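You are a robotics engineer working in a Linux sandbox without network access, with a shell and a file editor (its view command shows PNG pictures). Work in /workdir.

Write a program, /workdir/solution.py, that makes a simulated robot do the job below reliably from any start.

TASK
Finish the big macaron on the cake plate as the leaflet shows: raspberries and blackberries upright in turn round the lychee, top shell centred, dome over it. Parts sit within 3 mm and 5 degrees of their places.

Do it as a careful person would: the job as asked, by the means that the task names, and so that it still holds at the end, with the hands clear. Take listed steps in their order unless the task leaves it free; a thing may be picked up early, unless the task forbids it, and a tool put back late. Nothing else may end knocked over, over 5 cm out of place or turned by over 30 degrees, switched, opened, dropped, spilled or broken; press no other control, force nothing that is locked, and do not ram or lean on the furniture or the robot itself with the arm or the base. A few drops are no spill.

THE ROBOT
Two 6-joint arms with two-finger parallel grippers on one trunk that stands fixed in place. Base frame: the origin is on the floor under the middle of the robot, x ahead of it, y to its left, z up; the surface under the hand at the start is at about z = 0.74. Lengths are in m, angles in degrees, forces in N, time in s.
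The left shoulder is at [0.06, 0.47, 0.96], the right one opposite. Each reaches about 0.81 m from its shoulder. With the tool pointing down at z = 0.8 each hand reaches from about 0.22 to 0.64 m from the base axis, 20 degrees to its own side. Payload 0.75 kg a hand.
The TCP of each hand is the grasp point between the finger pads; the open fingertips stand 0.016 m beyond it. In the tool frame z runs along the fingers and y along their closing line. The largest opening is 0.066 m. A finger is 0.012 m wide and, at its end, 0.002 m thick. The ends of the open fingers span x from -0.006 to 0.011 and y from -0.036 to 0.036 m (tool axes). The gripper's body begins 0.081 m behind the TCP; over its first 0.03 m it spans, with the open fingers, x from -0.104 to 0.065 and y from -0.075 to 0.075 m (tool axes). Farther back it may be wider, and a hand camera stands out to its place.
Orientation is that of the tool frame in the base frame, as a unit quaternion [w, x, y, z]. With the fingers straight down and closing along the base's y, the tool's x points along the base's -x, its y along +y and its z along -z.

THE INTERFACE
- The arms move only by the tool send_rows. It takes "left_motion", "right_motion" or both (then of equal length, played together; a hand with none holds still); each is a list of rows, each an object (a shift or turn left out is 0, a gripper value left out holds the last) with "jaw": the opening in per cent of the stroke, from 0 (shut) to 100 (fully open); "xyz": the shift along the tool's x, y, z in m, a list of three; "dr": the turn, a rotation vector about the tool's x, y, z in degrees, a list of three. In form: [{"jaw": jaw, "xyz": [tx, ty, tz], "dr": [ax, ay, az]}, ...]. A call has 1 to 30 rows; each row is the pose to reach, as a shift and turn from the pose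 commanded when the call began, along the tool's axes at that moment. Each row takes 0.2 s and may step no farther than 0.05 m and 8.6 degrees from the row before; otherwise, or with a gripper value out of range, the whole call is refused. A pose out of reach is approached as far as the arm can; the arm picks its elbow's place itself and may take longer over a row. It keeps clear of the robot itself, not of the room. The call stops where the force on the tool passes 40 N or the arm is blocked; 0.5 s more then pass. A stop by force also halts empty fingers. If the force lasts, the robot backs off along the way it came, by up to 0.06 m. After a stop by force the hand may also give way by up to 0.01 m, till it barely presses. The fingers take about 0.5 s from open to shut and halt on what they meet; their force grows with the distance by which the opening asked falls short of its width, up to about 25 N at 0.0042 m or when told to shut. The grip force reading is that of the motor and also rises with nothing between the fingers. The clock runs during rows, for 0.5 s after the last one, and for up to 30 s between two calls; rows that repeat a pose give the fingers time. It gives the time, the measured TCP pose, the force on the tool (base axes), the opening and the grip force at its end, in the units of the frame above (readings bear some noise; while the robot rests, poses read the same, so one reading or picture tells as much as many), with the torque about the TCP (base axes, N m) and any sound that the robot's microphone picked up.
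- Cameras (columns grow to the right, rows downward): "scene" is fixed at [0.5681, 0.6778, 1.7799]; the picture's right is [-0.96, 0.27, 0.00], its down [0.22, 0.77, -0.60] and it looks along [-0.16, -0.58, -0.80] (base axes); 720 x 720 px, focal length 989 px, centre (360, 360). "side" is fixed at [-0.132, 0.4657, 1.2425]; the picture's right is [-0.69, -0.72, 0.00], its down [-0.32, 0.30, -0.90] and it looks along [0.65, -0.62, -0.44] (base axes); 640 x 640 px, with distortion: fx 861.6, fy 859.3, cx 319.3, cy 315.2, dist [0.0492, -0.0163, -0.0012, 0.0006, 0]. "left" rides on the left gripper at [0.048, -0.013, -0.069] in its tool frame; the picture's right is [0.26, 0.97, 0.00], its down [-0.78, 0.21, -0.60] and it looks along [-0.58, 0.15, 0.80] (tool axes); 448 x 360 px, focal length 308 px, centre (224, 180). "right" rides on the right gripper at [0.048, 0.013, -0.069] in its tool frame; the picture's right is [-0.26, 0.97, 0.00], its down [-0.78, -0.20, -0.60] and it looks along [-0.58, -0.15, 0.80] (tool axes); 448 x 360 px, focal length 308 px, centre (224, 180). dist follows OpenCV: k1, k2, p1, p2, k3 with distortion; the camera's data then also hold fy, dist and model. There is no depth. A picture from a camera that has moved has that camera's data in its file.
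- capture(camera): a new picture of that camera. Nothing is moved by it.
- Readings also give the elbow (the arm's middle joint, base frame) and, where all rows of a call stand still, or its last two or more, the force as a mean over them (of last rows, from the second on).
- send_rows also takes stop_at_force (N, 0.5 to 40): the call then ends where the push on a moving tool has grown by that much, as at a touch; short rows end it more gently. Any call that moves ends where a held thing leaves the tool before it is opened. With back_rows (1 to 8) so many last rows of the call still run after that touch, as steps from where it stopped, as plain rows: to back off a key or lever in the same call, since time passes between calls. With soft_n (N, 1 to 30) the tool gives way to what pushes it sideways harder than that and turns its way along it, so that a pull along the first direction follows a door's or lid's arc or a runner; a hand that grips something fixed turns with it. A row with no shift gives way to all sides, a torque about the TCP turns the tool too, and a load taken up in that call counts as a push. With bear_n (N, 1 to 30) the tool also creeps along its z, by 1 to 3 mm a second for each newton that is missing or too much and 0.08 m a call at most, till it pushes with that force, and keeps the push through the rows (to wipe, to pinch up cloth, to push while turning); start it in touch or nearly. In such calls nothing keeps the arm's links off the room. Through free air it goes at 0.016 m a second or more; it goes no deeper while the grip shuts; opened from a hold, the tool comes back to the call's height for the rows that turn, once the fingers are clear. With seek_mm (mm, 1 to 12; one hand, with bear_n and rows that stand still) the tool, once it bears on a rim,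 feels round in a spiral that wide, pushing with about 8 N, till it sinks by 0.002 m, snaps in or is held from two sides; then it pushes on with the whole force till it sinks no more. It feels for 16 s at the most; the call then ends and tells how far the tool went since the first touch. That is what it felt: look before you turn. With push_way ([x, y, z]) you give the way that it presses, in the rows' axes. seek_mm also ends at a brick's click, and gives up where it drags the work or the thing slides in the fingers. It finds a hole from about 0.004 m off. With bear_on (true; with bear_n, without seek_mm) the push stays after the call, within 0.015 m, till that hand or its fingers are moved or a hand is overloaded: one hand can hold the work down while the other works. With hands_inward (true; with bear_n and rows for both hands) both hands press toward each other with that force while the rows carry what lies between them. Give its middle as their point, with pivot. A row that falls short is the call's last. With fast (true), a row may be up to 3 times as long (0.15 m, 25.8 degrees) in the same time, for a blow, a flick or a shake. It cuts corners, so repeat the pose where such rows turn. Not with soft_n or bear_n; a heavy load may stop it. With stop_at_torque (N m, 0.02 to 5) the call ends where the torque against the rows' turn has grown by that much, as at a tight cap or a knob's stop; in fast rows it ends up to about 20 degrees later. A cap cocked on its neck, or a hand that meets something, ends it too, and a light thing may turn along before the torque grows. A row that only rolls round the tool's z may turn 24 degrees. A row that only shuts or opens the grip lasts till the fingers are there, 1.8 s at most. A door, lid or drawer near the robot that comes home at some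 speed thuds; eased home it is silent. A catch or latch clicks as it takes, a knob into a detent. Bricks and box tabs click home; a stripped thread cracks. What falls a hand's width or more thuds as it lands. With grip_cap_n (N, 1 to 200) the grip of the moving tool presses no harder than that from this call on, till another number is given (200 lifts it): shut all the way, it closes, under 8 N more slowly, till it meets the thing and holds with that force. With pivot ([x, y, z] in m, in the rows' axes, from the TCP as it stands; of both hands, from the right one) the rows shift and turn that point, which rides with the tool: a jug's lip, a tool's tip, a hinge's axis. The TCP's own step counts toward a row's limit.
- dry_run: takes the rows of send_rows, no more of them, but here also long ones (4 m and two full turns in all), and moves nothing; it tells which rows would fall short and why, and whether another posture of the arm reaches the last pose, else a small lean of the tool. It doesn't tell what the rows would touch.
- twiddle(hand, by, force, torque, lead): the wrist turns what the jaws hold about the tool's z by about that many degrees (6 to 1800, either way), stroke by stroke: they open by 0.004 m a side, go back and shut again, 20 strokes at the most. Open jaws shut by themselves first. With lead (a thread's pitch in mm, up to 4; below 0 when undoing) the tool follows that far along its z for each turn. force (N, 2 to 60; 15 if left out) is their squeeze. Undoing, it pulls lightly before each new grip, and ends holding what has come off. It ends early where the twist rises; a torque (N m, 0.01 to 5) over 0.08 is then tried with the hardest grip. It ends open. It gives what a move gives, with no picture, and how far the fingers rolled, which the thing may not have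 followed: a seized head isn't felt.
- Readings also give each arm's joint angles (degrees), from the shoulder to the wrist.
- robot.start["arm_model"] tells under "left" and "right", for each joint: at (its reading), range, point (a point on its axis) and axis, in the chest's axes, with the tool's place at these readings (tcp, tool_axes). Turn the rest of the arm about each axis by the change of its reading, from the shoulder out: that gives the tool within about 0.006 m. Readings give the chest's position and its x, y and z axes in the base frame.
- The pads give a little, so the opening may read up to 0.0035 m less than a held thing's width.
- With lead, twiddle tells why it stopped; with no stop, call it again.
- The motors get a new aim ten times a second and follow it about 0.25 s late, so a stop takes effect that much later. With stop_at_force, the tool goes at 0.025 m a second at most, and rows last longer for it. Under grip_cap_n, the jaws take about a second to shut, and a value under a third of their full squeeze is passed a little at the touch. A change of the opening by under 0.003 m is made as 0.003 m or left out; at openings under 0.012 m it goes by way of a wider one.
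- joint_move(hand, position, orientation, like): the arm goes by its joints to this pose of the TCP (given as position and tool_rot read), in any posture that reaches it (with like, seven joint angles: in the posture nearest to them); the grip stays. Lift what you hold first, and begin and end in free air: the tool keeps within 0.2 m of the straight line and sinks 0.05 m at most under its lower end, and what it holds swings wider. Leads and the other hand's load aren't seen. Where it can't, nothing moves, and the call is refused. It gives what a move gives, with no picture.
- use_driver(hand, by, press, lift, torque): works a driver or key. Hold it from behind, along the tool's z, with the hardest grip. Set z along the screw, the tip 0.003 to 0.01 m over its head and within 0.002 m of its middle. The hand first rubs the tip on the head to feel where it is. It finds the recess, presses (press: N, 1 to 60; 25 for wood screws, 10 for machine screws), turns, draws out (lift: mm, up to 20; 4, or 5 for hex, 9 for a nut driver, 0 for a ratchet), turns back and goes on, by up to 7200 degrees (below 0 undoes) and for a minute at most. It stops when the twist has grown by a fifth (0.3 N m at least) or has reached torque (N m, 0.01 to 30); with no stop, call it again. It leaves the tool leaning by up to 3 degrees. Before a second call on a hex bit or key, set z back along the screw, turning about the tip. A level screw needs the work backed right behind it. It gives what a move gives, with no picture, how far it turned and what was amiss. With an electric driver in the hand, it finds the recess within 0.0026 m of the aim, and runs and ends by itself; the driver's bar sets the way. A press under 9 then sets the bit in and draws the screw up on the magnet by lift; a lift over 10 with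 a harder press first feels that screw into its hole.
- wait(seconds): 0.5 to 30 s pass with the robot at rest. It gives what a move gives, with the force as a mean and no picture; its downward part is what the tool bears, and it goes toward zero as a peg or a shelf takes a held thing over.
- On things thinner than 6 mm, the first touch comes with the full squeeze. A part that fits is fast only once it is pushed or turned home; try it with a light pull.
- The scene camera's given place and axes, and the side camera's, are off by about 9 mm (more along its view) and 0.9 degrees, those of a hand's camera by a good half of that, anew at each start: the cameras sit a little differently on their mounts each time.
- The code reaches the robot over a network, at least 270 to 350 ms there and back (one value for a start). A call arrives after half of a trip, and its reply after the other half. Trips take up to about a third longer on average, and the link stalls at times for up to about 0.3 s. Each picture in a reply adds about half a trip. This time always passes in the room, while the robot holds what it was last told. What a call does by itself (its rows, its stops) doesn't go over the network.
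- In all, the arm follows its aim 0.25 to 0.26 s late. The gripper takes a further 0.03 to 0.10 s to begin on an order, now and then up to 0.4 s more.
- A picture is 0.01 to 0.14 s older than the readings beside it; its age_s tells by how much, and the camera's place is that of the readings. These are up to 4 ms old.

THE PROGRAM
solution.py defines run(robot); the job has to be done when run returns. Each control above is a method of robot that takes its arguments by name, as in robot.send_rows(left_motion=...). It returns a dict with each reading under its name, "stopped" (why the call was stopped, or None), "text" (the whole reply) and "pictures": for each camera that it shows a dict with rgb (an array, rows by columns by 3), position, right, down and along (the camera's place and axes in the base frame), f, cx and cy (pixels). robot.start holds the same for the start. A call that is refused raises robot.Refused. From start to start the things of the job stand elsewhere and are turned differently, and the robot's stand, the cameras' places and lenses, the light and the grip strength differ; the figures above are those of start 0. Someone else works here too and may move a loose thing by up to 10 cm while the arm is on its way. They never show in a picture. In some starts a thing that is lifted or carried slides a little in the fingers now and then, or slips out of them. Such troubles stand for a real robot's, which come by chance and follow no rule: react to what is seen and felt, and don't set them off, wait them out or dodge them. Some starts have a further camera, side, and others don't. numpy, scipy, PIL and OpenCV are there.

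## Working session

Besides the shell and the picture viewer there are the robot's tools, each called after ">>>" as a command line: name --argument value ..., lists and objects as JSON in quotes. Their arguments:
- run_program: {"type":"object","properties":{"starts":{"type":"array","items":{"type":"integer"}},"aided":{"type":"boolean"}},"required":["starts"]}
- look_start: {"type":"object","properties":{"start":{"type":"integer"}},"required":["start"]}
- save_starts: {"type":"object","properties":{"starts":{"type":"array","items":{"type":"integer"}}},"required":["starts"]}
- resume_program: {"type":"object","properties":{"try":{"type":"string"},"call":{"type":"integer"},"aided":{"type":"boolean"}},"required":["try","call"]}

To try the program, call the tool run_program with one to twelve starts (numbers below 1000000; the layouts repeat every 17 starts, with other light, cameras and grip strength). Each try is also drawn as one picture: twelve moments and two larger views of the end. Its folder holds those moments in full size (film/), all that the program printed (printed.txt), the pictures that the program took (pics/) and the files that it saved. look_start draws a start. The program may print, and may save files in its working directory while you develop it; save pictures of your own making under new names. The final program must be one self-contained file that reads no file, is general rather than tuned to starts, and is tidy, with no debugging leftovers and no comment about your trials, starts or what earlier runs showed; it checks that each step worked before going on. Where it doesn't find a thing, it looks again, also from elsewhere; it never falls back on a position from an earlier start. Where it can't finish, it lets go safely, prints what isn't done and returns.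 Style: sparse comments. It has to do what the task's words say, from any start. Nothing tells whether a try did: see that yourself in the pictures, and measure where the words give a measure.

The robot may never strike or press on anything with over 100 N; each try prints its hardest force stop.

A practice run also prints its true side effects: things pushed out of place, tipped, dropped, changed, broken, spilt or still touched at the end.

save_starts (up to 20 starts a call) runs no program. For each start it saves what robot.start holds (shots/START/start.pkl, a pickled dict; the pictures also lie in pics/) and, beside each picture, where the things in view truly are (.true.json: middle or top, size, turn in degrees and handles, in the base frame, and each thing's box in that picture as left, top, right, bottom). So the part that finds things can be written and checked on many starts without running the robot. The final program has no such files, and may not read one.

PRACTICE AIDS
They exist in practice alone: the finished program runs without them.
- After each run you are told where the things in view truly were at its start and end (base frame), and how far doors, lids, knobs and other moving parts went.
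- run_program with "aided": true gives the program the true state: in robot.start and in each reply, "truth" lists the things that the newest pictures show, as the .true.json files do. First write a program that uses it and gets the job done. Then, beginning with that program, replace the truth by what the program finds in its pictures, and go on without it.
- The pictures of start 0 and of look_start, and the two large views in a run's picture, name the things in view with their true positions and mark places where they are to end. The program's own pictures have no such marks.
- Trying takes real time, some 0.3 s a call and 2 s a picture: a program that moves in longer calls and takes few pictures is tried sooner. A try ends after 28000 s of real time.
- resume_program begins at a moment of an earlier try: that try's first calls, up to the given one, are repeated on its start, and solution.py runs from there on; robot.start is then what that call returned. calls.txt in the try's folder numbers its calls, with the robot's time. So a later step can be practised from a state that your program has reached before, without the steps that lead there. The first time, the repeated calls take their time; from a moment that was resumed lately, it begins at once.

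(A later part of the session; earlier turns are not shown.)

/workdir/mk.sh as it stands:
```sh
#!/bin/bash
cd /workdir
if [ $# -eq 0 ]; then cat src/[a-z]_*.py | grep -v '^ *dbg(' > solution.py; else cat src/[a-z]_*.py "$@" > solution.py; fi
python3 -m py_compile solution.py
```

>>> run_program --starts '[311,316,224,306,142]'

```text
start 311: the program ran to its end; ended at 857 s after 375 calls; force stops 0; side effects: none; picture: runs/029_start311/film.png
truly, at the start (base frame, m): cake plate middle [0.352, -0.167, 0.757], turned 155.0 degrees; raspberry middle [0.425, 0.128, 0.754], turned -94.0 degrees; blackberry middle [0.469, 0.022, 0.754], turned -44.0 degrees; raspberry middle [0.421, 0.077, 0.754], turned 6.0 degrees; blackberry middle [0.526, 0.121, 0.754], turned 56.0 degrees; raspberry middle [0.418, 0.026, 0.754], turned 106.0 degrees; blackberry middle [0.523, 0.07, 0.754], turned 156.0 degrees; raspberry middle [0.476, 0.124, 0.754], turned -154.0 degrees; blackberry middle [0.52, 0.019, 0.754], turned -104.0 degrees; peeled lychee middle [0.472, 0.073, 0.753], turned -94.0 degrees; rose topped shell middle [0.341, -0.407, 0.76], turned -100.0 degrees; cake dome middle [0.498, -0.374, 0.798], turned -82.0 degrees; fruit dish middle [0.472, 0.073, 0.745], turned -94.0 degrees; shell saucer middle [0.314, -0.384, 0.742], turned -82.0 degrees; leaflet middle [0.696, -0.252, 0.873], turned -87.0 degrees
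truly, at the end (base frame, m): cake plate middle [0.352, -0.167, 0.757], turned 155.0 degrees; raspberry middle [0.338, -0.196, 0.78], turned -112.0 degrees; blackberry middle [0.34, -0.137, 0.78], turned -63.0 degrees; raspberry middle [0.382, -0.18, 0.78], turned -38.0 degrees; blackberry middle [0.322, -0.178, 0.78], turned 78.0 degrees; raspberry middle [0.365, -0.138, 0.78], turned 93.0 degrees; blackberry middle [0.381, -0.156, 0.78], turned 110.0 degrees; raspberry middle [0.323, -0.152, 0.78], turned 155.0 degrees; blackberry middle [0.363, -0.196, 0.78], turned -144.0 degrees; peeled lychee middle [0.352, -0.166, 0.779], turned -78.0 degrees; rose topped shell middle [0.351, -0.167, 0.807], turned -61.0 degrees; cake dome middle [0.351, -0.167, 0.808], turned -31.0 degrees; shell saucer middle [0.314, -0.384, 0.742], turned -82.0 degrees; green macaron box middle [0.325, -0.705, 0.762], turned -2.0 degrees; address label middle [0.505, -0.75, 0.815], turned -90.0 degrees; pink macaron box middle [0.325, -0.788, 0.762], turned 1.0 degrees
left [251. 211. 154.] [1.04 1.12 1.2 ]
right [215. 178. 130.] [1.2  1.12 1.04]
The macaron is finished and under its dome.
[335 768s] TROUBLE the right arm stopped: stopped in row 6 (right hand): the held thing left the tool; the commanded pose is now the measured one
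calls 375 pics 126 time 856.8

start 316: the program ran to its end; ended at 789 s after 341 calls; force stops 0; side effects: none; picture: runs/029_start316/film.png
truly, at the start (base frame, m): cake plate middle [0.412, -0.122, 0.757], turned 10.0 degrees; raspberry middle [0.336, 0.154, 0.754], turned -93.0 degrees; blackberry middle [0.382, 0.05, 0.754], turned -43.0 degrees; raspberry middle [0.334, 0.103, 0.754], turned 7.0 degrees; blackberry middle [0.438, 0.149, 0.754], turned 57.0 degrees; raspberry middle [0.331, 0.052, 0.754], turned 107.0 degrees; blackberry middle [0.436, 0.098, 0.754], turned 157.0 degrees; raspberry middle [0.387, 0.152, 0.754], turned -153.0 degrees; blackberry middle [0.433, 0.047, 0.754], turned -103.0 degrees; peeled lychee middle [0.385, 0.101, 0.753], turned -93.0 degrees; rose topped shell middle [0.347, -0.348, 0.76], turned 71.0 degrees; cake dome middle [0.541, -0.34, 0.798], turned 98.0 degrees; fruit dish middle [0.385, 0.101, 0.745], turned -93.0 degrees; shell saucer middle [0.37, -0.308, 0.742], turned -115.0 degrees
truly, at the end (base frame, m): cake plate middle [0.462, -0.169, 0.757], turned 12.0 degrees; raspberry middle [0.487, -0.186, 0.78], turned -131.0 degrees; blackberry middle [0.468, -0.2, 0.78], turned -77.0 degrees; raspberry middle [0.479, -0.142, 0.78], turned -19.0 degrees; blackberry middle [0.43, -0.177, 0.78], turned 65.0 degrees; raspberry middle [0.434, -0.151, 0.78], turned 85.0 degrees; blackberry middle [0.492, -0.162, 0.78], turned 160.0 degrees; raspberry middle [0.443, -0.196, 0.78], turned 168.0 degrees; blackberry middle [0.454, -0.137, 0.78], turned -123.0 degrees; peeled lychee middle [0.461, -0.171, 0.779], turned -98.0 degrees; rose topped shell middle [0.461, -0.169, 0.807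], turned 85.0 degrees; cake dome middle [0.461, -0.169, 0.808], turned 119.0 degrees; shell saucer middle [0.37, -0.308, 0.742], turned -115.0 degrees; green macaron box middle [0.375, -0.655, 0.762], turned -2.0 degrees; pink macaron box middle [0.375, -0.738, 0.762], turned 1.0 degrees; address label middle [0.555, -0.7, 0.815], turned -90.0 degrees
left [210. 167. 116.] [1.2  1.12 1.04]
right [206. 163. 114.] [1.2  1.12 1.04]
The macaron is finished and under its dome.

calls 341 pics 119 time 788.5

start 224: the program ran to its end; ended at 770 s after 309 calls; force stops 0; side effects: none; picture: runs/029_start224/film.png
truly, at the start (base frame, m): cake plate middle [0.246, -0.101, 0.757], turned 180.0 degrees; raspberry middle [0.385, 0.117, 0.754], turned -91.0 degrees; blackberry middle [0.434, 0.014, 0.754], turned -41.0 degrees; raspberry middle [0.384, 0.066, 0.754], turned 9.0 degrees; blackberry middle [0.487, 0.115, 0.754], turned 59.0 degrees; raspberry middle [0.383, 0.015, 0.754], turned 109.0 degrees; blackberry middle [0.486, 0.064, 0.754], turned 159.0 degrees; raspberry middle [0.436, 0.116, 0.754], turned -151.0 degrees; blackberry middle [0.485, 0.013, 0.754], turned -101.0 degrees; peeled lychee middle [0.435, 0.065, 0.753], turned -91.0 degrees; rose topped shell middle [0.436, -0.195, 0.757], turned 150.0 degrees; cake dome middle [0.404, -0.417, 0.798], turned -118.0 degrees; shell saucer middle [0.27, -0.295, 0.742], turned -90.0 degrees; leaflet middle [0.647, -0.176, 0.873], turned -89.0 degrees; fruit dish middle [0.435, 0.065, 0.745], turned -91.0 degrees
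truly, at the end (base frame, m): cake plate middle [0.246, -0.101, 0.757], turned 180.0 degrees; raspberry middle [0.269, -0.079, 0.78], turned -113.0 degrees; blackberry middle [0.278, -0.102, 0.78], turned -22.0 degrees; raspberry middle [0.224, -0.124, 0.78], turned 104.0 degrees; blackberry middle [0.245, -0.069, 0.78], turned 100.0 degrees; raspberry middle [0.267, -0.124, 0.78], turned 110.0 degrees; blackberry middle [0.245, -0.133, 0.78], turned 97.0 degrees; raspberry middle [0.224, -0.078, 0.78], turned 89.0 degrees; blackberry middle [0.215, -0.102, 0.78], turned 13.0 degrees; peeled lychee middle [0.246, -0.101, 0.779], turned -170.0 degrees; rose topped shell middle [0.245, -0.101, 0.807], turned 177.0 degrees; cake dome middle [0.245, -0.102, 0.808], turned -64.0 degrees; shell saucer middle [0.27, -0.295, 0.742], turned -90.0 degrees; green macaron box middle [0.275, -0.655, 0.762], turned -2.0 degrees; address label middle [0.455, -0.7, 0.815], turned -90.0 degrees; label feeder middle [0.481, -0.7, 0.777], turned -90.0 degrees
left [187. 138.  89.] [1.2  1.12 1.04]
right [179. 139.  93.] [0.86 0.8  0.75]
The macaron is finished and under its dome.

calls 309 pics 104 time 770.3

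start 306: the program ran to its end; ended at 848 s after 356 calls; force stops 0; side effects: none; picture: runs/029_start306/film.png
truly, at the start (base frame, m): cake plate middle [0.491, -0.088, 0.757], turned -110.0 degrees; raspberry middle [0.369, 0.203, 0.754], turned -97.0 degrees; blackberry middle [0.407, 0.096, 0.754], turned -47.0 degrees; raspberry middle [0.363, 0.153, 0.754], turned 3.0 degrees; blackberry middle [0.47, 0.19, 0.754], turned 53.0 degrees; raspberry middle [0.356, 0.102, 0.754], turned 103.0 degrees; blackberry middle [0.464, 0.14, 0.754], turned 153.0 degrees; raspberry middle [0.42, 0.197, 0.754], turned -157.0 degrees; blackberry middle [0.457, 0.089, 0.754], turned -107.0 degrees; peeled lychee middle [0.413, 0.146, 0.753], turned -97.0 degrees; rose topped shell middle [0.315, -0.266, 0.76], turned 172.0 degrees; cake dome middle [0.506, -0.333, 0.798], turned 84.0 degrees; shell saucer middle [0.301, -0.237, 0.742], turned -91.0 degrees; fruit dish middle [0.413, 0.146, 0.745], turned -97.0 degrees; leaflet middle [0.724, -0.082, 0.873], turned -93.0 degrees
truly, at the end (base frame, m): cake plate middle [0.491, -0.088, 0.757], turned -110.0 degrees; raspberry middle [0.462, -0.102, 0.78], turned -128.0 degrees; blackberry middle [0.521, -0.1, 0.78], turned -54.0 degrees; raspberry middle [0.52, -0.074, 0.78], turned -45.0 degrees; blackberry middle [0.502, -0.058, 0.78], turned 91.0 degrees; raspberry middle [0.505, -0.117, 0.78], turned 79.0 degrees; blackberry middle [0.48, -0.118, 0.78], turned 74.0 degrees; raspberry middle [0.477, -0.058, 0.78], turned -136.0 degrees; blackberry middle [0.462, -0.077, 0.78], turned -95.0 degrees; peeled lychee middle [0.491, -0.088, 0.779], turned -142.0 degrees; rose topped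 shell middle [0.491, -0.089, 0.807], turned 175.0 degrees; cake dome middle [0.492, -0.088, 0.808], turned 108.0 degrees; green macaron box middle [0.325, -0.605, 0.762], turned -2.0 degrees; address label middle [0.505, -0.65, 0.815], turned -90.0 degrees; shell saucer middle [0.301, -0.237, 0.742], turned -91.0 degrees; pink macaron box middle [0.325, -0.688, 0.762], turned 1.0 degrees
left [144. 120.  84.] [0.86 0.8  0.75]
right [159. 129.  92.] [0.86 0.8  0.75]
The macaron is finished and under its dome.

calls 356 pics 116 time 847.7

start 142: the program ran to its end; ended at 1210 s after 483 calls; force stops 0; side effects: none; picture: runs/029_start142/film.png
truly, at the start (base frame, m): cake plate middle [0.554, -0.094, 0.757], turned 127.0 degrees; raspberry middle [0.468, 0.219, 0.754], turned -94.0 degrees; blackberry middle [0.512, 0.114, 0.754], turned -44.0 degrees; raspberry middle [0.465, 0.168, 0.754], turned 6.0 degrees; blackberry middle [0.57, 0.212, 0.754], turned 56.0 degrees; raspberry middle [0.461, 0.117, 0.754], turned 106.0 degrees; blackberry middle [0.566, 0.161, 0.754], turned 156.0 degrees; raspberry middle [0.519, 0.215, 0.754], turned -154.0 degrees; blackberry middle [0.563, 0.11, 0.754], turned -104.0 degrees; peeled lychee middle [0.515, 0.164, 0.753], turned -94.0 degrees; rose topped shell middle [0.332, -0.272, 0.76], turned 152.0 degrees; cake dome middle [0.587, -0.368, 0.798], turned 69.0 degrees; shell saucer middle [0.339, -0.204, 0.742], turned -86.0 degrees; fruit dish middle [0.515, 0.164, 0.745], turned -94.0 degrees
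truly, at the end (base frame, m): cake plate middle [0.554, -0.094, 0.757], turned 127.0 degrees; raspberry middle [0.573, -0.118, 0.78], turned -150.0 degrees; blackberry middle [0.558, -0.061, 0.78], turned -88.0 degrees; raspberry middle [0.527, -0.114, 0.78], turned -46.0 degrees; blackberry middle [0.585, -0.097, 0.78], turned 45.0 degrees; raspberry middle [0.578, -0.073, 0.78], turned 74.0 degrees; blackberry middle [0.551, -0.126, 0.78], turned 84.0 degrees; raspberry middle [0.534, -0.067, 0.78], turned -137.0 degrees; blackberry middle [0.523, -0.09, 0.78], turned -83.0 degrees; peeled lychee middle [0.554, -0.094, 0.779], turned -169.0 degrees; rose topped shell middle [0.553, -0.093, 0.807], turned 174.0 degrees; cake dome middle [0.554, -0.094, 0.808], turned 116.0 degrees; green macaron box middle [0.375, -0.605, 0.762], turned -2.0 degrees; pink macaron box middle [0.375, -0.688, 0.762], turned 1.0 degrees; address label middle [0.555, -0.65, 0.815], turned -90.0 degrees; shell saucer middle [0.339, -0.204, 0.742], turned -86.0 degrees
left [201. 182. 138.] [1.04 1.12 1.2 ]
right [200. 168. 119.] [1.2  1.12 1.04]
The macaron is finished and under its dome.
[438 1103s] TROUBLE the right arm stopped: stopped in row 6 (right hand): the held thing left the tool; the commanded pose is now the measured one
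calls 483 pics 151 time 1209.7
```

```bash
cd /workdir; s=029_start316; grep "^\[.*\] map" runs/$s/dbg.txt | sed -E "s/(\[[0-9]+ [0-9]+s\]).*(\('cake', [^)]*\)).*/\1 \2/" | tr '\n' ' '; echo; grep " plate \[" runs/$s/dbg.txt | grep -v "   plate" | awk -F'[][]' '{split($4,a," "); if (a[1]^2+a[2]^2>25) print}' | cut -c1-120; grep "   plate" runs/$s/dbg.txt | cut -c1-70; for s in 029_start311 029_start142; do grep -B5 -A9 TROUBLE runs/$s/dbg.txt | grep -v map| cut -c1-170; done
```

```text
[23 47s] ('cake', [408, -125, 740]) [47 109s] ('cake', [414, -120, 740]) [62 157s] ('cake', [463, -168, 740]) [65 169s] ('cake', [463, -168, 740]) 
[25 56s]   plate [ 0.4113 -0.124   0.7361] 1 0.6609 [0.61   1.049  7.9
[27 60s]   plate [ 0.4142 -0.119   0.7421] 0.9828 0.7398 [1.1603 0.743
[29 66s]   plate [ 0.4139 -0.1196  0.7399] 0.977 0.8882 [0.415  0.4944
[31 70s]   plate [ 0.4664 -0.167   0.7395] 0.7011 0.623 [ -0.0283   0.
[33 74s]   plate [ 0.4644 -0.1699  0.7397] 0.5833 0.8522 [ 0.0778  0.5
[39 91s]   plate [ 0.4589 -0.1864  0.742 ] 0.9598 0.4641 [-4.8037 -1.5
[43 101s]   plate [ 0.4625 -0.1648  0.7416] 0.4914 0.7661 [-0.2169 -0.
[45 105s]   plate [ 0.445  -0.149   0.7424] 0.5603 0.359 [  6.9967   5
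[47 109s]   plate [ 0.4633 -0.167   0.741 ] 1 0.6092 [-0.2548 -0.2296 
[326 750s] plan 1.61e-32 right dome [ 0.4909 -0.3767  0.74  ] 0 pick [ 0.    12.216  0.     0.018] put [ 0.    46.462  0.     0.014] seat 10 [ 0.3465 -0.1685  0.7497]
[328 756s]  outline dome [-0.1446 -0.3904  0.2014] 0.5317 1 1 0.9179
[330 759s]  outline dome [-0.1323 -0.0575  0.4008] 0.7758 1 1 0.9847
[334 765s]  outline dome [-0.5074 -0.1951  0.3506] 0.6665 0.6875 1 0.9936
[334 765s]  closed 0.023 [-0.7498 -0.0786 -0.4744] 0
[335 768s] TROUBLE the right arm stopped: stopped in row 6 (right hand): the held thing left the tool; the commanded pose is now the measured one
[353 803s] leaflet 0.40666303 (array([ 0.599 , -0.2571,  0.74  ]), 3.0000000000000004)
[355 812s]  plate [-0.8029 -0.3725 -0.2174] -0.552 0.4188 0.9851
[355 812s]  outline top shell [ 0.0292  0.0676 -0.465 ] -0.4648 0.9375 0.8667 0.9923
[355 812s]   sits 9 top shell 0.5635 0.4026
[355 812s] TRUTH 
[355 812s] plan 0.06612 right dome [ 0.4901 -0.377   0.74  ] 0 pick [ 0.066 -5.804  0.     0.018] put [ 0.    46.514  0.     0.014] seat 10 [ 0.3461 -0.1684  0.7498]
[358 822s]  outline dome [-0.3903 -0.7861  0.2892] 0.7805 1 1 0.893
[360 825s]  outline dome [-0.1796 -0.1535  0.3548] 0.7067 1 1 0.9834
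[427 1077s] plan 1.312 right dome [ 0.5814 -0.3693  0.74  ] 0 pick [ 0.    10.95  17.     0.018] put [ 0.312 37.476 17.     0.014] seat 10 [ 0.5499 -0.0946  0.7501]
[430 1089s]  outline dome [-1.1488 -0.6321  0.3149] 0.6896 1 1 0.9572
[432 1092s]  outline dome [-0.6545 -0.023   0.0359] 0.05842 1 0.9375 0.9606
[437 1100s]  outline dome [ 0.02    0.2206 -0.0731] -0.1154 0.7292 0.8857 0.9837
[437 1100s]  closed 0.0227 [ 0.8009 -0.0621  0.5408] 0
[438 1103s] TROUBLE the right arm stopped: stopped in row 6 (right hand): the held thing left the tool; the commanded pose is now the measured one
[456 1140s] leaflet 0.41459256 (array([ 0.7002, -0.0625,  0.74  ]), 1.0)
[459 1153s]  plate [-0.433  -0.9943 -0.1346] 0.06639 0.3875 0.9839
[459 1153s]  outline top shell [0.0565 0.012  0.1246] 0.1252 1 0.8214 1
[459 1153s]   sits 9 top shell 1.631 0.6642
[459 1153s] TRUTH 
[459 1153s] plan 1.423 right dome [ 0.5794 -0.3633  0.74  ] 0 pick [ 0.122 -6.377 17.     0.018] put [ 0.301 37.482 17.     0.014] seat 10 [ 0.5495 -0.0948  0.7499]
[462 1166s]  outline dome [-1.8334 -0.408   0.2671] 0.5788 1 0.9792 0.9729
[464 1169s]  outline dome [-0.1972 -0.1227  0.0746] 0.1194 1 0.9375 0.999
```

```bash
cd /workdir; ./mk.sh; python3 dev/lint.py; wc solution.py; grep -n "dbg\|TAP\|open(\|pickle\|truth" solution.py; sed -n 1,135p solution.py
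```

```text
unused global run
blank runs 0 False False
 1851 12008 96661 solution.py
"""Finishes the berry macaron: berries, lychee, top shell and dome, guided by the hand cameras."""
import copy
import functools
import itertools
from collections import namedtuple

import cv2
import numpy as np
from scipy.ndimage import map_coordinates
from scipy.optimize import least_squares
from scipy.spatial.transform import Rotation

rad = np.radians
norm = np.linalg.norm
MM = 1e-3
UP = np.array([0.0, 0.0, 1.0])
JOINTS = [0, 1, 3, 4, 5, 6]


def turn(vector):
    return cv2.Rodrigues(np.asarray(vector, float))[0]


def turn_of(matrix):
    return cv2.Rodrigues(np.asarray(matrix, float))[0].ravel()


def tidy(matrix):
    u, _, v = np.linalg.svd(np.asarray(matrix, float))
    return u @ v


def wrap(value, period=360.0):
    return (value + period / 2) % period - period / 2


def ring(n, phase=0.0):
    a = phase + np.arange(n) * 2 * np.pi / n
    return np.stack([np.cos(a), np.sin(a), 0 * a], 1)


def at(xy, z):
    return np.array([xy[0], xy[1], z])


def gap(a, b):
    return float(np.hypot(a[0] - b[0], a[1] - b[1]))


def bearing(vector):
    return float(np.degrees(np.arctan2(vector[1], vector[0])))


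def angle(a, b):
    """Degrees between two unit vectors."""
    return float(np.degrees(np.arccos(np.clip(a @ b, -1, 1))))


def facing(yaw, tilt=0.0):
    """Tool axes with a level closing line; the fingertips lean towards yaw by tilt."""
    return turn([0, 0, rad(yaw)]) @ turn([0, -rad(tilt), 0]) @ np.diag([-1.0, 1.0, -1.0])


class Chain:
    """Kinematics of one arm."""

    def __init__(self, start, side):
        model = start["arm_model"][side]
        origin, axes = np.array(start["chest position"]), np.array(start["chest axes"]).T
        self.home = rad(model["at"])[JOINTS]
        self.limits = rad(model["range"])[JOINTS]
        self.points = np.array(model["point"])[JOINTS] @ axes.T + origin
        self.axes = np.array(model["axis"])[JOINTS] @ axes.T
        self.axes /= norm(self.axes, axis=1)[:, None]
        self.p = axes @ np.array(model["tcp"]) + origin
        self.R = tidy(axes @ np.array(model["tool_axes"]).T)
        self.shoulder = self.points[1]

    def frames(self, q):
        R, t, points, axes = np.eye(3), np.zeros(3), [], []
        for point, axis, change in zip(self.points, self.axes, q - self.home):
            points.append(R @ point + t)
            axes.append(R @ axis)
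            R = R @ turn(axis * change)
            t = points[-1] - R @ point
        return R @ self.p + t, R @ self.R, np.array(points), np.array(axes)

    def pose(self, q):
        return self.frames(q)[:2]

    def jacobian(self, q):
        p, R, points, axes = self.frames(q)
        return p, R, np.vstack([np.cross(axes, p - points).T, axes.T])

    def seed(self, p, R):
        """Closed-form joint angles with the elbow up, or None out of reach."""
        elbow, wrist = self.points[2], self.points[4]
        was, now = wrist - self.shoulder, p + R @ self.R.T @ (wrist - self.p) - self.shoulder
        a, b = norm(elbow - self.shoulder), norm(wrist - elbow)
        if not abs(a - b) + 0.02 < norm(now) < a + b - 0.002:
            return None

        def angles(w):
            d = norm(w)
            return np.array([rad(bearing(w)) * np.sign(self.axes[0, 2]),
                             -np.arcsin(w[2] / d) - np.arccos((a * a + d * d - b * b) / (2 * a * d)),
                             -np.arccos((a * a + b * b - d * d) / (2 * a * b))])

        q = self.home.copy()
        q[:3] += wrap(angles(now) - angles(was), 2 * np.pi)
        axes = self.frames(q)[3]
        along, across = axes[3] * np.sign(self.axes[3] @ (wrist - elbow)), axes[4]
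        below = np.cross(across, along)
        q[3] -= np.arctan2(R[:, 2] @ across, R[:, 2] @ below) * np.sign(np.cross(across, below) @ axes[3])
        q[4] = np.arccos(np.clip(R[:, 2] @ along, -1, 1))
        _, reached, _, axes = self.frames(q)
        q[5] = wrap(q[5] + turn_of(R @ reached.T) @ axes[5], 2 * np.pi)
        return q

    def solve(self, p, R, q):
        q = q.copy()
        for _ in range(30):
            pp, RR, J = self.jacobian(q)
            error = np.r_[p - pp, turn_of(R @ RR.T)]
            if np.abs(error).max() < 2e-5:
                return q
            step = np.linalg.solve(J.T @ J + 1e-7 * np.eye(6), J.T @ error)
            q += step / max(1.0, np.abs(step).max() / 0.3)
        return None


TABLE = 0.740
DISH_FLOOR = TABLE + 0.004
TRUNK_FRONT, TRUNK_TOP = 0.168, 0.87
WELL_RING, WELL_FLOOR, CREAM_TOP = 0.03205, 0.030, 0.035
```

```bash
cd /workdir; cat src/f_plan.py | grep -v "dbg("; grep -n "#" solution.py | cut -c1-150
```

```text
# How much wider than a part the jaws may stand to take it, and what that costs.
APPROACHES = ((0.018, 0), (0.012, 1.5), (0.007, 4))
TILTS = (0, 6, 12, 17, 22, 26, 30, 34, 38, 42, 46, 50)
RIGHTING_TILTS = sorted(range(-46, 57, 6), key=abs)
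# Beyond this tilt the top shell in the hand hides the plate from the camera.
BLINDING_TILT = 26

# A place to put a part: a seat on the plate, or a resting place on the way.
Goal = namedtuple("Goal", "p seat cost", defaults=(None, 0.0))
# How the tool stands over a part, and how much wider than the part the jaws are.
Stance = namedtuple("Stance", "cost yaw tilt spare", defaults=(0, 0, 0))
# One pick and one put by one arm.
Leg = namedtuple("Leg", "cost arm thing pick goal put", defaults=(None,) * 5)
Attempt = namedtuple("Attempt", "arm p stance")


def watch_offset(R, hover):
    """From where a part is looked at: above it and drawn back along the fingers."""
    return UP * hover - at(R[:, 2], 0) * min(hover, HOVER) * 1.2


def cheapest(options):
    return min(options, key=lambda option: option.cost)


def first_of_each(places, count):
    """The first few places of each cost, the cheaper ones ahead."""
    return [place for cost in sorted({place.cost for place in places})
            for place in [place for place in places if place.cost == cost][:count]]


class Planner:
    """Chooses arm, tilt and yaw for moving a part, given the map as it is now and the attempts that failed."""

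    def __init__(self, table, arms, failures):
        self.table, self.arms, self.failures, self.known = table, arms, failures, {}

    def stance_at(self, arm, thing, pose, yaw, tilt, picking):
        """What it costs to take or leave the thing in that pose with the tool standing so."""
        grip, R = thing.kind.grip, facing(yaw, tilt)
        hover, lift = (HOVER, self.table.lift(pose)) if picking else (grip.hover, grip.hover)
        tool = pose.anchor() + UP * self.table.headroom(thing.kind, pose.p) - R @ grip.base(tilt)
        postures = []
        for offset in (UP * 0, UP * hover / 2, UP * lift, watch_offset(R, hover)):
            postures.append(arm.joints_for(tool + offset, R, exact=False))
            if postures[-1] is None:
                return Stance(np.inf)
        there = copy.copy(self.table)
        there.loose = [other for other in there.loose if other is not thing] + [pose]
        wrist, elbow = min(q[4] for q in postures), postures[0][2]
        cost = 2 * ramp(wrist, rad(35), rad(10)) ** 2 + (1.5 if picking else 3) * ramp(elbow, rad(65), rad(25)) ** 2
        for spare, extra in APPROACHES if picking else ((grip.release, 0),):
            room = min(there.room(arm.outline(q, grip.width + spare), pose) for q in postures)
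            if room >= 0:
                return Stance(cost + extra + 2 * ramp(room, 0.004, 0) ** 2, yaw, tilt, spare)
        return Stance(np.inf)

    def stance(self, arm, thing, pose, tilt, picking):
        """The cheapest stance at this tilt; the jaws close across the part's axis."""
        p, axis = pose.p, pose.axis()
        key = (arm.side, id(thing), tuple(p), tilt, picking, tuple(axis))
            yaws = bearing(p - arm.chain.shoulder) + np.arange(-150, 151, 6)
            skews = np.abs([facing(yaw)[:, 1] @ axis for yaw in yaws])
            costs = ((yaws - yaws.mean()) / 70) ** 2 * (1 + abs(tilt) / 20) + (skews / 0.12) ** 2
            for failure in self.failures:
                if failure.arm is arm and gap(failure.p, p) < 0.015 and abs(failure.stance.tilt - tilt) < 3:
                    costs += 2 * (np.abs(wrap(yaws - failure.stance.yaw)) < 15)
            best = Stance(np.inf)
            for cost, yaw in sorted(zip(costs[skews < 0.4], yaws[skews < 0.4])):
                if cost >= best.cost:
                    break
                option = self.stance_at(arm, thing, pose, yaw, tilt, picking)
                best = cheapest([best, option._replace(cost=option.cost + cost)])
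            self.known[key] = best

    def leg(self, thing, source, goals, limit=np.inf):
        """The cheapest way to take the thing, standing or leaning like source, and set it upright at a goal."""
        leaning, axis, best = source.lean() > LEANING, source.axis(), Leg(limit)
        goals = [goal for goal in goals if all(other is thing or gap(other.p, goal.p) > other.kind.radius
                                               + thing.kind.radius for other in self.table.loose)]
        for tilt, arm in itertools.product(RIGHTING_TILTS if leaning else TILTS, self.arms):
            if (tilt / 17) ** 2 >= best.cost:
                break
            pick = self.stance(arm, thing, source, tilt, True)
            for put_tilt, goal in itertools.product(RIGHTING_TILTS if leaning else [tilt], goals):
                left = angle(facing(0, put_tilt) @ facing(pick.yaw, tilt).T @ axis, UP)
                cost = pick.cost + (max(abs(tilt), abs(put_tilt)) / 17) ** 2 + (left / 6) ** 2 + goal.cost
                cost += 20 * (goal.seat == TOP and put_tilt > BLINDING_TILT)
                if cost < best.cost and left < (27 if goal.seat is None and thing.kind in BERRIES else 12):
                    put = self.stance(arm, thing, Thing(thing.kind, goal.p), put_tilt, False)
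                    best = cheapest([best, Leg(cost + put.cost, arm, thing, pick, goal, put)])
        return best if best.arm else Leg(np.inf)

    def resting_places(self, thing):
        """Free places where a part can wait, the nearest first: in the dish if it fits, else on the table."""
        table, kind, goals = self.table, thing.kind, []
        if kind in FRUIT and table.dish:
            spots = itertools.product(np.linspace(-0.054, 0.054, 5), repeat=2)
            goals += [Goal(at(table.dish.p + table.dish.R @ [x, y, 0], DISH_FLOOR), cost=2.5) for x, y in spots]
        spots = [np.array([x, y, TABLE]) for x in np.arange(0.26, 0.6, 0.04) for y in np.arange(-0.38, 0.15, 0.04)]
        goals += [Goal(spot, cost=12.0) for spot in spots if table.bare(spot, kind.radius + 0.025)]
        others = [other for other in table.things() if other is not thing]
        return sorted((goal for goal in goals if gap(goal.p, thing.p) > 0.04
                       and all(gap(goal.p, other.p) > other.kind.radius + kind.radius + 0.016 for other in others)),
                      key=lambda goal: gap(goal.p, thing.p))

    def next_leg(self, things, goals):
        """The first leg of the cheapest way to get one of the things to one of the goals."""
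        for thing in things:
            if thing.lies():
                return self.righting_leg(thing)
        best = Leg(np.inf)
        for thing in things:
            best = cheapest([best, self.leg(thing, thing, goals, best.cost)])
        total = best.cost
        for thing in things:
            def stretch(place):
                return sum(max(0.55, min(max(gap(arm.chain.shoulder, p) for p in (place.p, end)) for arm in self.arms))
                           for end in (thing.p, goals[0].p))

            places = sorted(self.resting_places(thing), key=stretch) if total > 2.5 else []
            for place in first_of_each(places, 3):
                first = self.leg(thing, thing, [place], total)
                if first.arm is None:
                    continue
                second = self.leg(thing, Thing(thing.kind, place.p), goals, total - first.cost)
                if first.cost + second.cost < total:
                    best, total = first, first.cost + second.cost
        return best

    def righting_leg(self, berry):
        """Stands a lying berry up, or else lays it down where and as one of the hands can do that."""
        places = sorted(self.resting_places(berry),
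                        key=lambda place: min(abs(gap(place.p, arm.chain.shoulder) - 0.47) for arm in self.arms))
        places = first_of_each(places, 6)
        best = self.leg(berry, berry, ([] if self.table.on_plate(berry.p) else [Goal(berry.p)]) + places)
        for place, arm, way in itertools.product(places if best.arm is None else [], self.arms, (0, 180)):
            head = bearing(place.p - arm.chain.shoulder) + way
            laid = Thing(berry.kind, place.p, turn(UP * rad(head)) @ turn([0, rad(115), 0]))
            second = self.leg(berry, laid, [Goal(place.p)], best.cost)
            for carrier, tilt in itertools.product(self.arms if second.arm else [], TILTS):
                pick = self.stance(carrier, berry, berry, tilt, True)
                put = self.stance_at(carrier, berry, laid, pick.yaw + head - bearing(berry.R[:, 2]), tilt, False)
                cost = pick.cost + put.cost + (tilt / 17) ** 2 + second.cost
                best = cheapest([best, Leg(cost, carrier, berry, pick, place, put)])
        return best

    def way_back(self, leg):
        """A leg that sets the part in the hand down again: where it was taken, or else beside the plate."""
        for place in self.resting_places(leg.thing) if self.table.at_plate(leg.thing) else []:
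            put = self.stance(leg.arm, leg.thing, Thing(leg.thing.kind, place.p), leg.put.tilt, False)
            if put.cost < 8:
                return leg._replace(goal=place, put=put)
        return leg._replace(goal=Goal(leg.thing.p), put=leg.pick)

    def clearance(self, arm, q, width):
        """The room that the hand and its load have in a posture."""
        points = arm.outline(q, width)
        return self.table.room(np.vstack([points, arm.carried(q).hull()]) if arm.load else points)

    def route(self, arm, goal, width):
        """Joint waypoints to the goal posture, no higher than it takes to keep clear of everything."""
        ends = [(arm.pose(q)[0], self.clearance(arm, q, width)) for q in (arm.q, goal)]
        best = (-np.inf, None)
        for rise in (0, 0.015, 0.03, 0.05, 0.07, 0.1, 0.13, 0.17, 0.22):
            z = min(p[2] for p, _ in ends) + rise
            path, slack, least = [arm.q, arm.raised(arm.q, z), arm.raised(goal, z), goal], np.inf, np.inf
            for a, b in zip(path, path[1:]):
                for q in np.linspace(a, b, int(np.abs(b - a).max() / rad(2)) + 2):
                    wanted = min(0.012, *(near + 0.15 * norm(arm.pose(q)[0] - p) for p, near in ends))
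                    room = self.clearance(arm, q, width)
                    slack, least = min(slack, room - wanted), min(least, room)
            if slack > best[0] + 1e-4 and (slack > -0.004 or least > 0):
                best = (slack, [b for a, b in zip(path, path[1:]) if np.abs(b - a).max() > 1e-6])
            if slack > -0.001:
                break
        if best[1] is None:
            raise Trouble(f"no clear way for the {arm.side} arm")
        return best[1]

    def viewpoint(self, target, options):
        """The first of the options (arm, aside, tilt, distance) that aims a camera at the target from free air."""
        for arm, aside, tilt, distance in options:
            offset, axes = arm.camera_on_tool(arm.mount)
            R = facing(bearing(target - arm.chain.shoulder) + aside, tilt)
            q = arm.joints_for(target - R @ (offset + axes[:, 2] * distance), R)
            if q is not None and self.clearance(arm, q, STROKE) > 0.025:
                return arm, q
        return None, None

    def lookout(self, leg, view):
        """A posture near the goal from which much of the plate shows past the wide part in the hand."""
        arm, kind, best = leg.arm, leg.thing.kind, (-np.inf, None)
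        for tilt, *step in itertools.product({leg.put.tilt, 0}, (0, -0.04, -0.08), (0, -0.05, 0.05), (0, 0.03)):
            R, shift = facing(leg.put.yaw, tilt), turn(UP * rad(leg.put.yaw)) @ step
            q = arm.joints_for(leg.goal.p + UP * (kind.middle + kind.grip.hover) + shift - R @ arm.load.centre, R)
            if q is not None and self.clearance(arm, q, arm.width) > 0.012:
                trial = copy.copy(view)
                trial.motors = q - arm.joint_error
                trial = arm.place_camera(trial).without([arm.carried(q)] + self.table.parts())
                shown = trial.shows(self.table.plate.points()).mean()
                merit = shown - 1.5 * norm(shift) - abs(tilt - leg.put.tilt) / 300
                best = max(best, (merit, q), key=lambda option: option[0])
        return best[1]


466:# A berry's drupelets about its centre, ring by ring: count, phase, radius and height in mm.
592:# Silhouette lines of a finger in the tool frame (mm): start, direction, sampled stretch, outward side.
598:# A part in the hand: its centre and axes in the tool frame.
903:# Seats on the plate: eight wells, then the lychee's well, the top shell's place and the dome's.
1175:# How much wider than a part the jaws may stand to take it, and what that costs.
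1179:# Beyond this tilt the top shell in the hand hides the plate from the camera.
1182:# A place to put a part: a seat on the plate, or a resting place on the way.
1184:# How the tool stands over a part, and how much wider than the part the jaws are.
1186:# One pick and one put by one arm.
1384:# The sweeps of a search: shift of the bearings, reach, height and tilt of the hands.
1386:# The look at the dish after each sweep: with how many hands, from which side and how far.
1388:# How far from its seat (mm) and from upright (degrees) a part may be seen before it is placed again.
```

```bash
cd /workdir; md5sum solution.py; cp solution.py /tmp/final_030.py; ls runs/027_start310
```

```text
18de073f719e2821b9c477e102f1f76a  solution.py
calls.txt
dbg.txt
film
film.png
log.pkl
pics
printed.txt
solution.py
```

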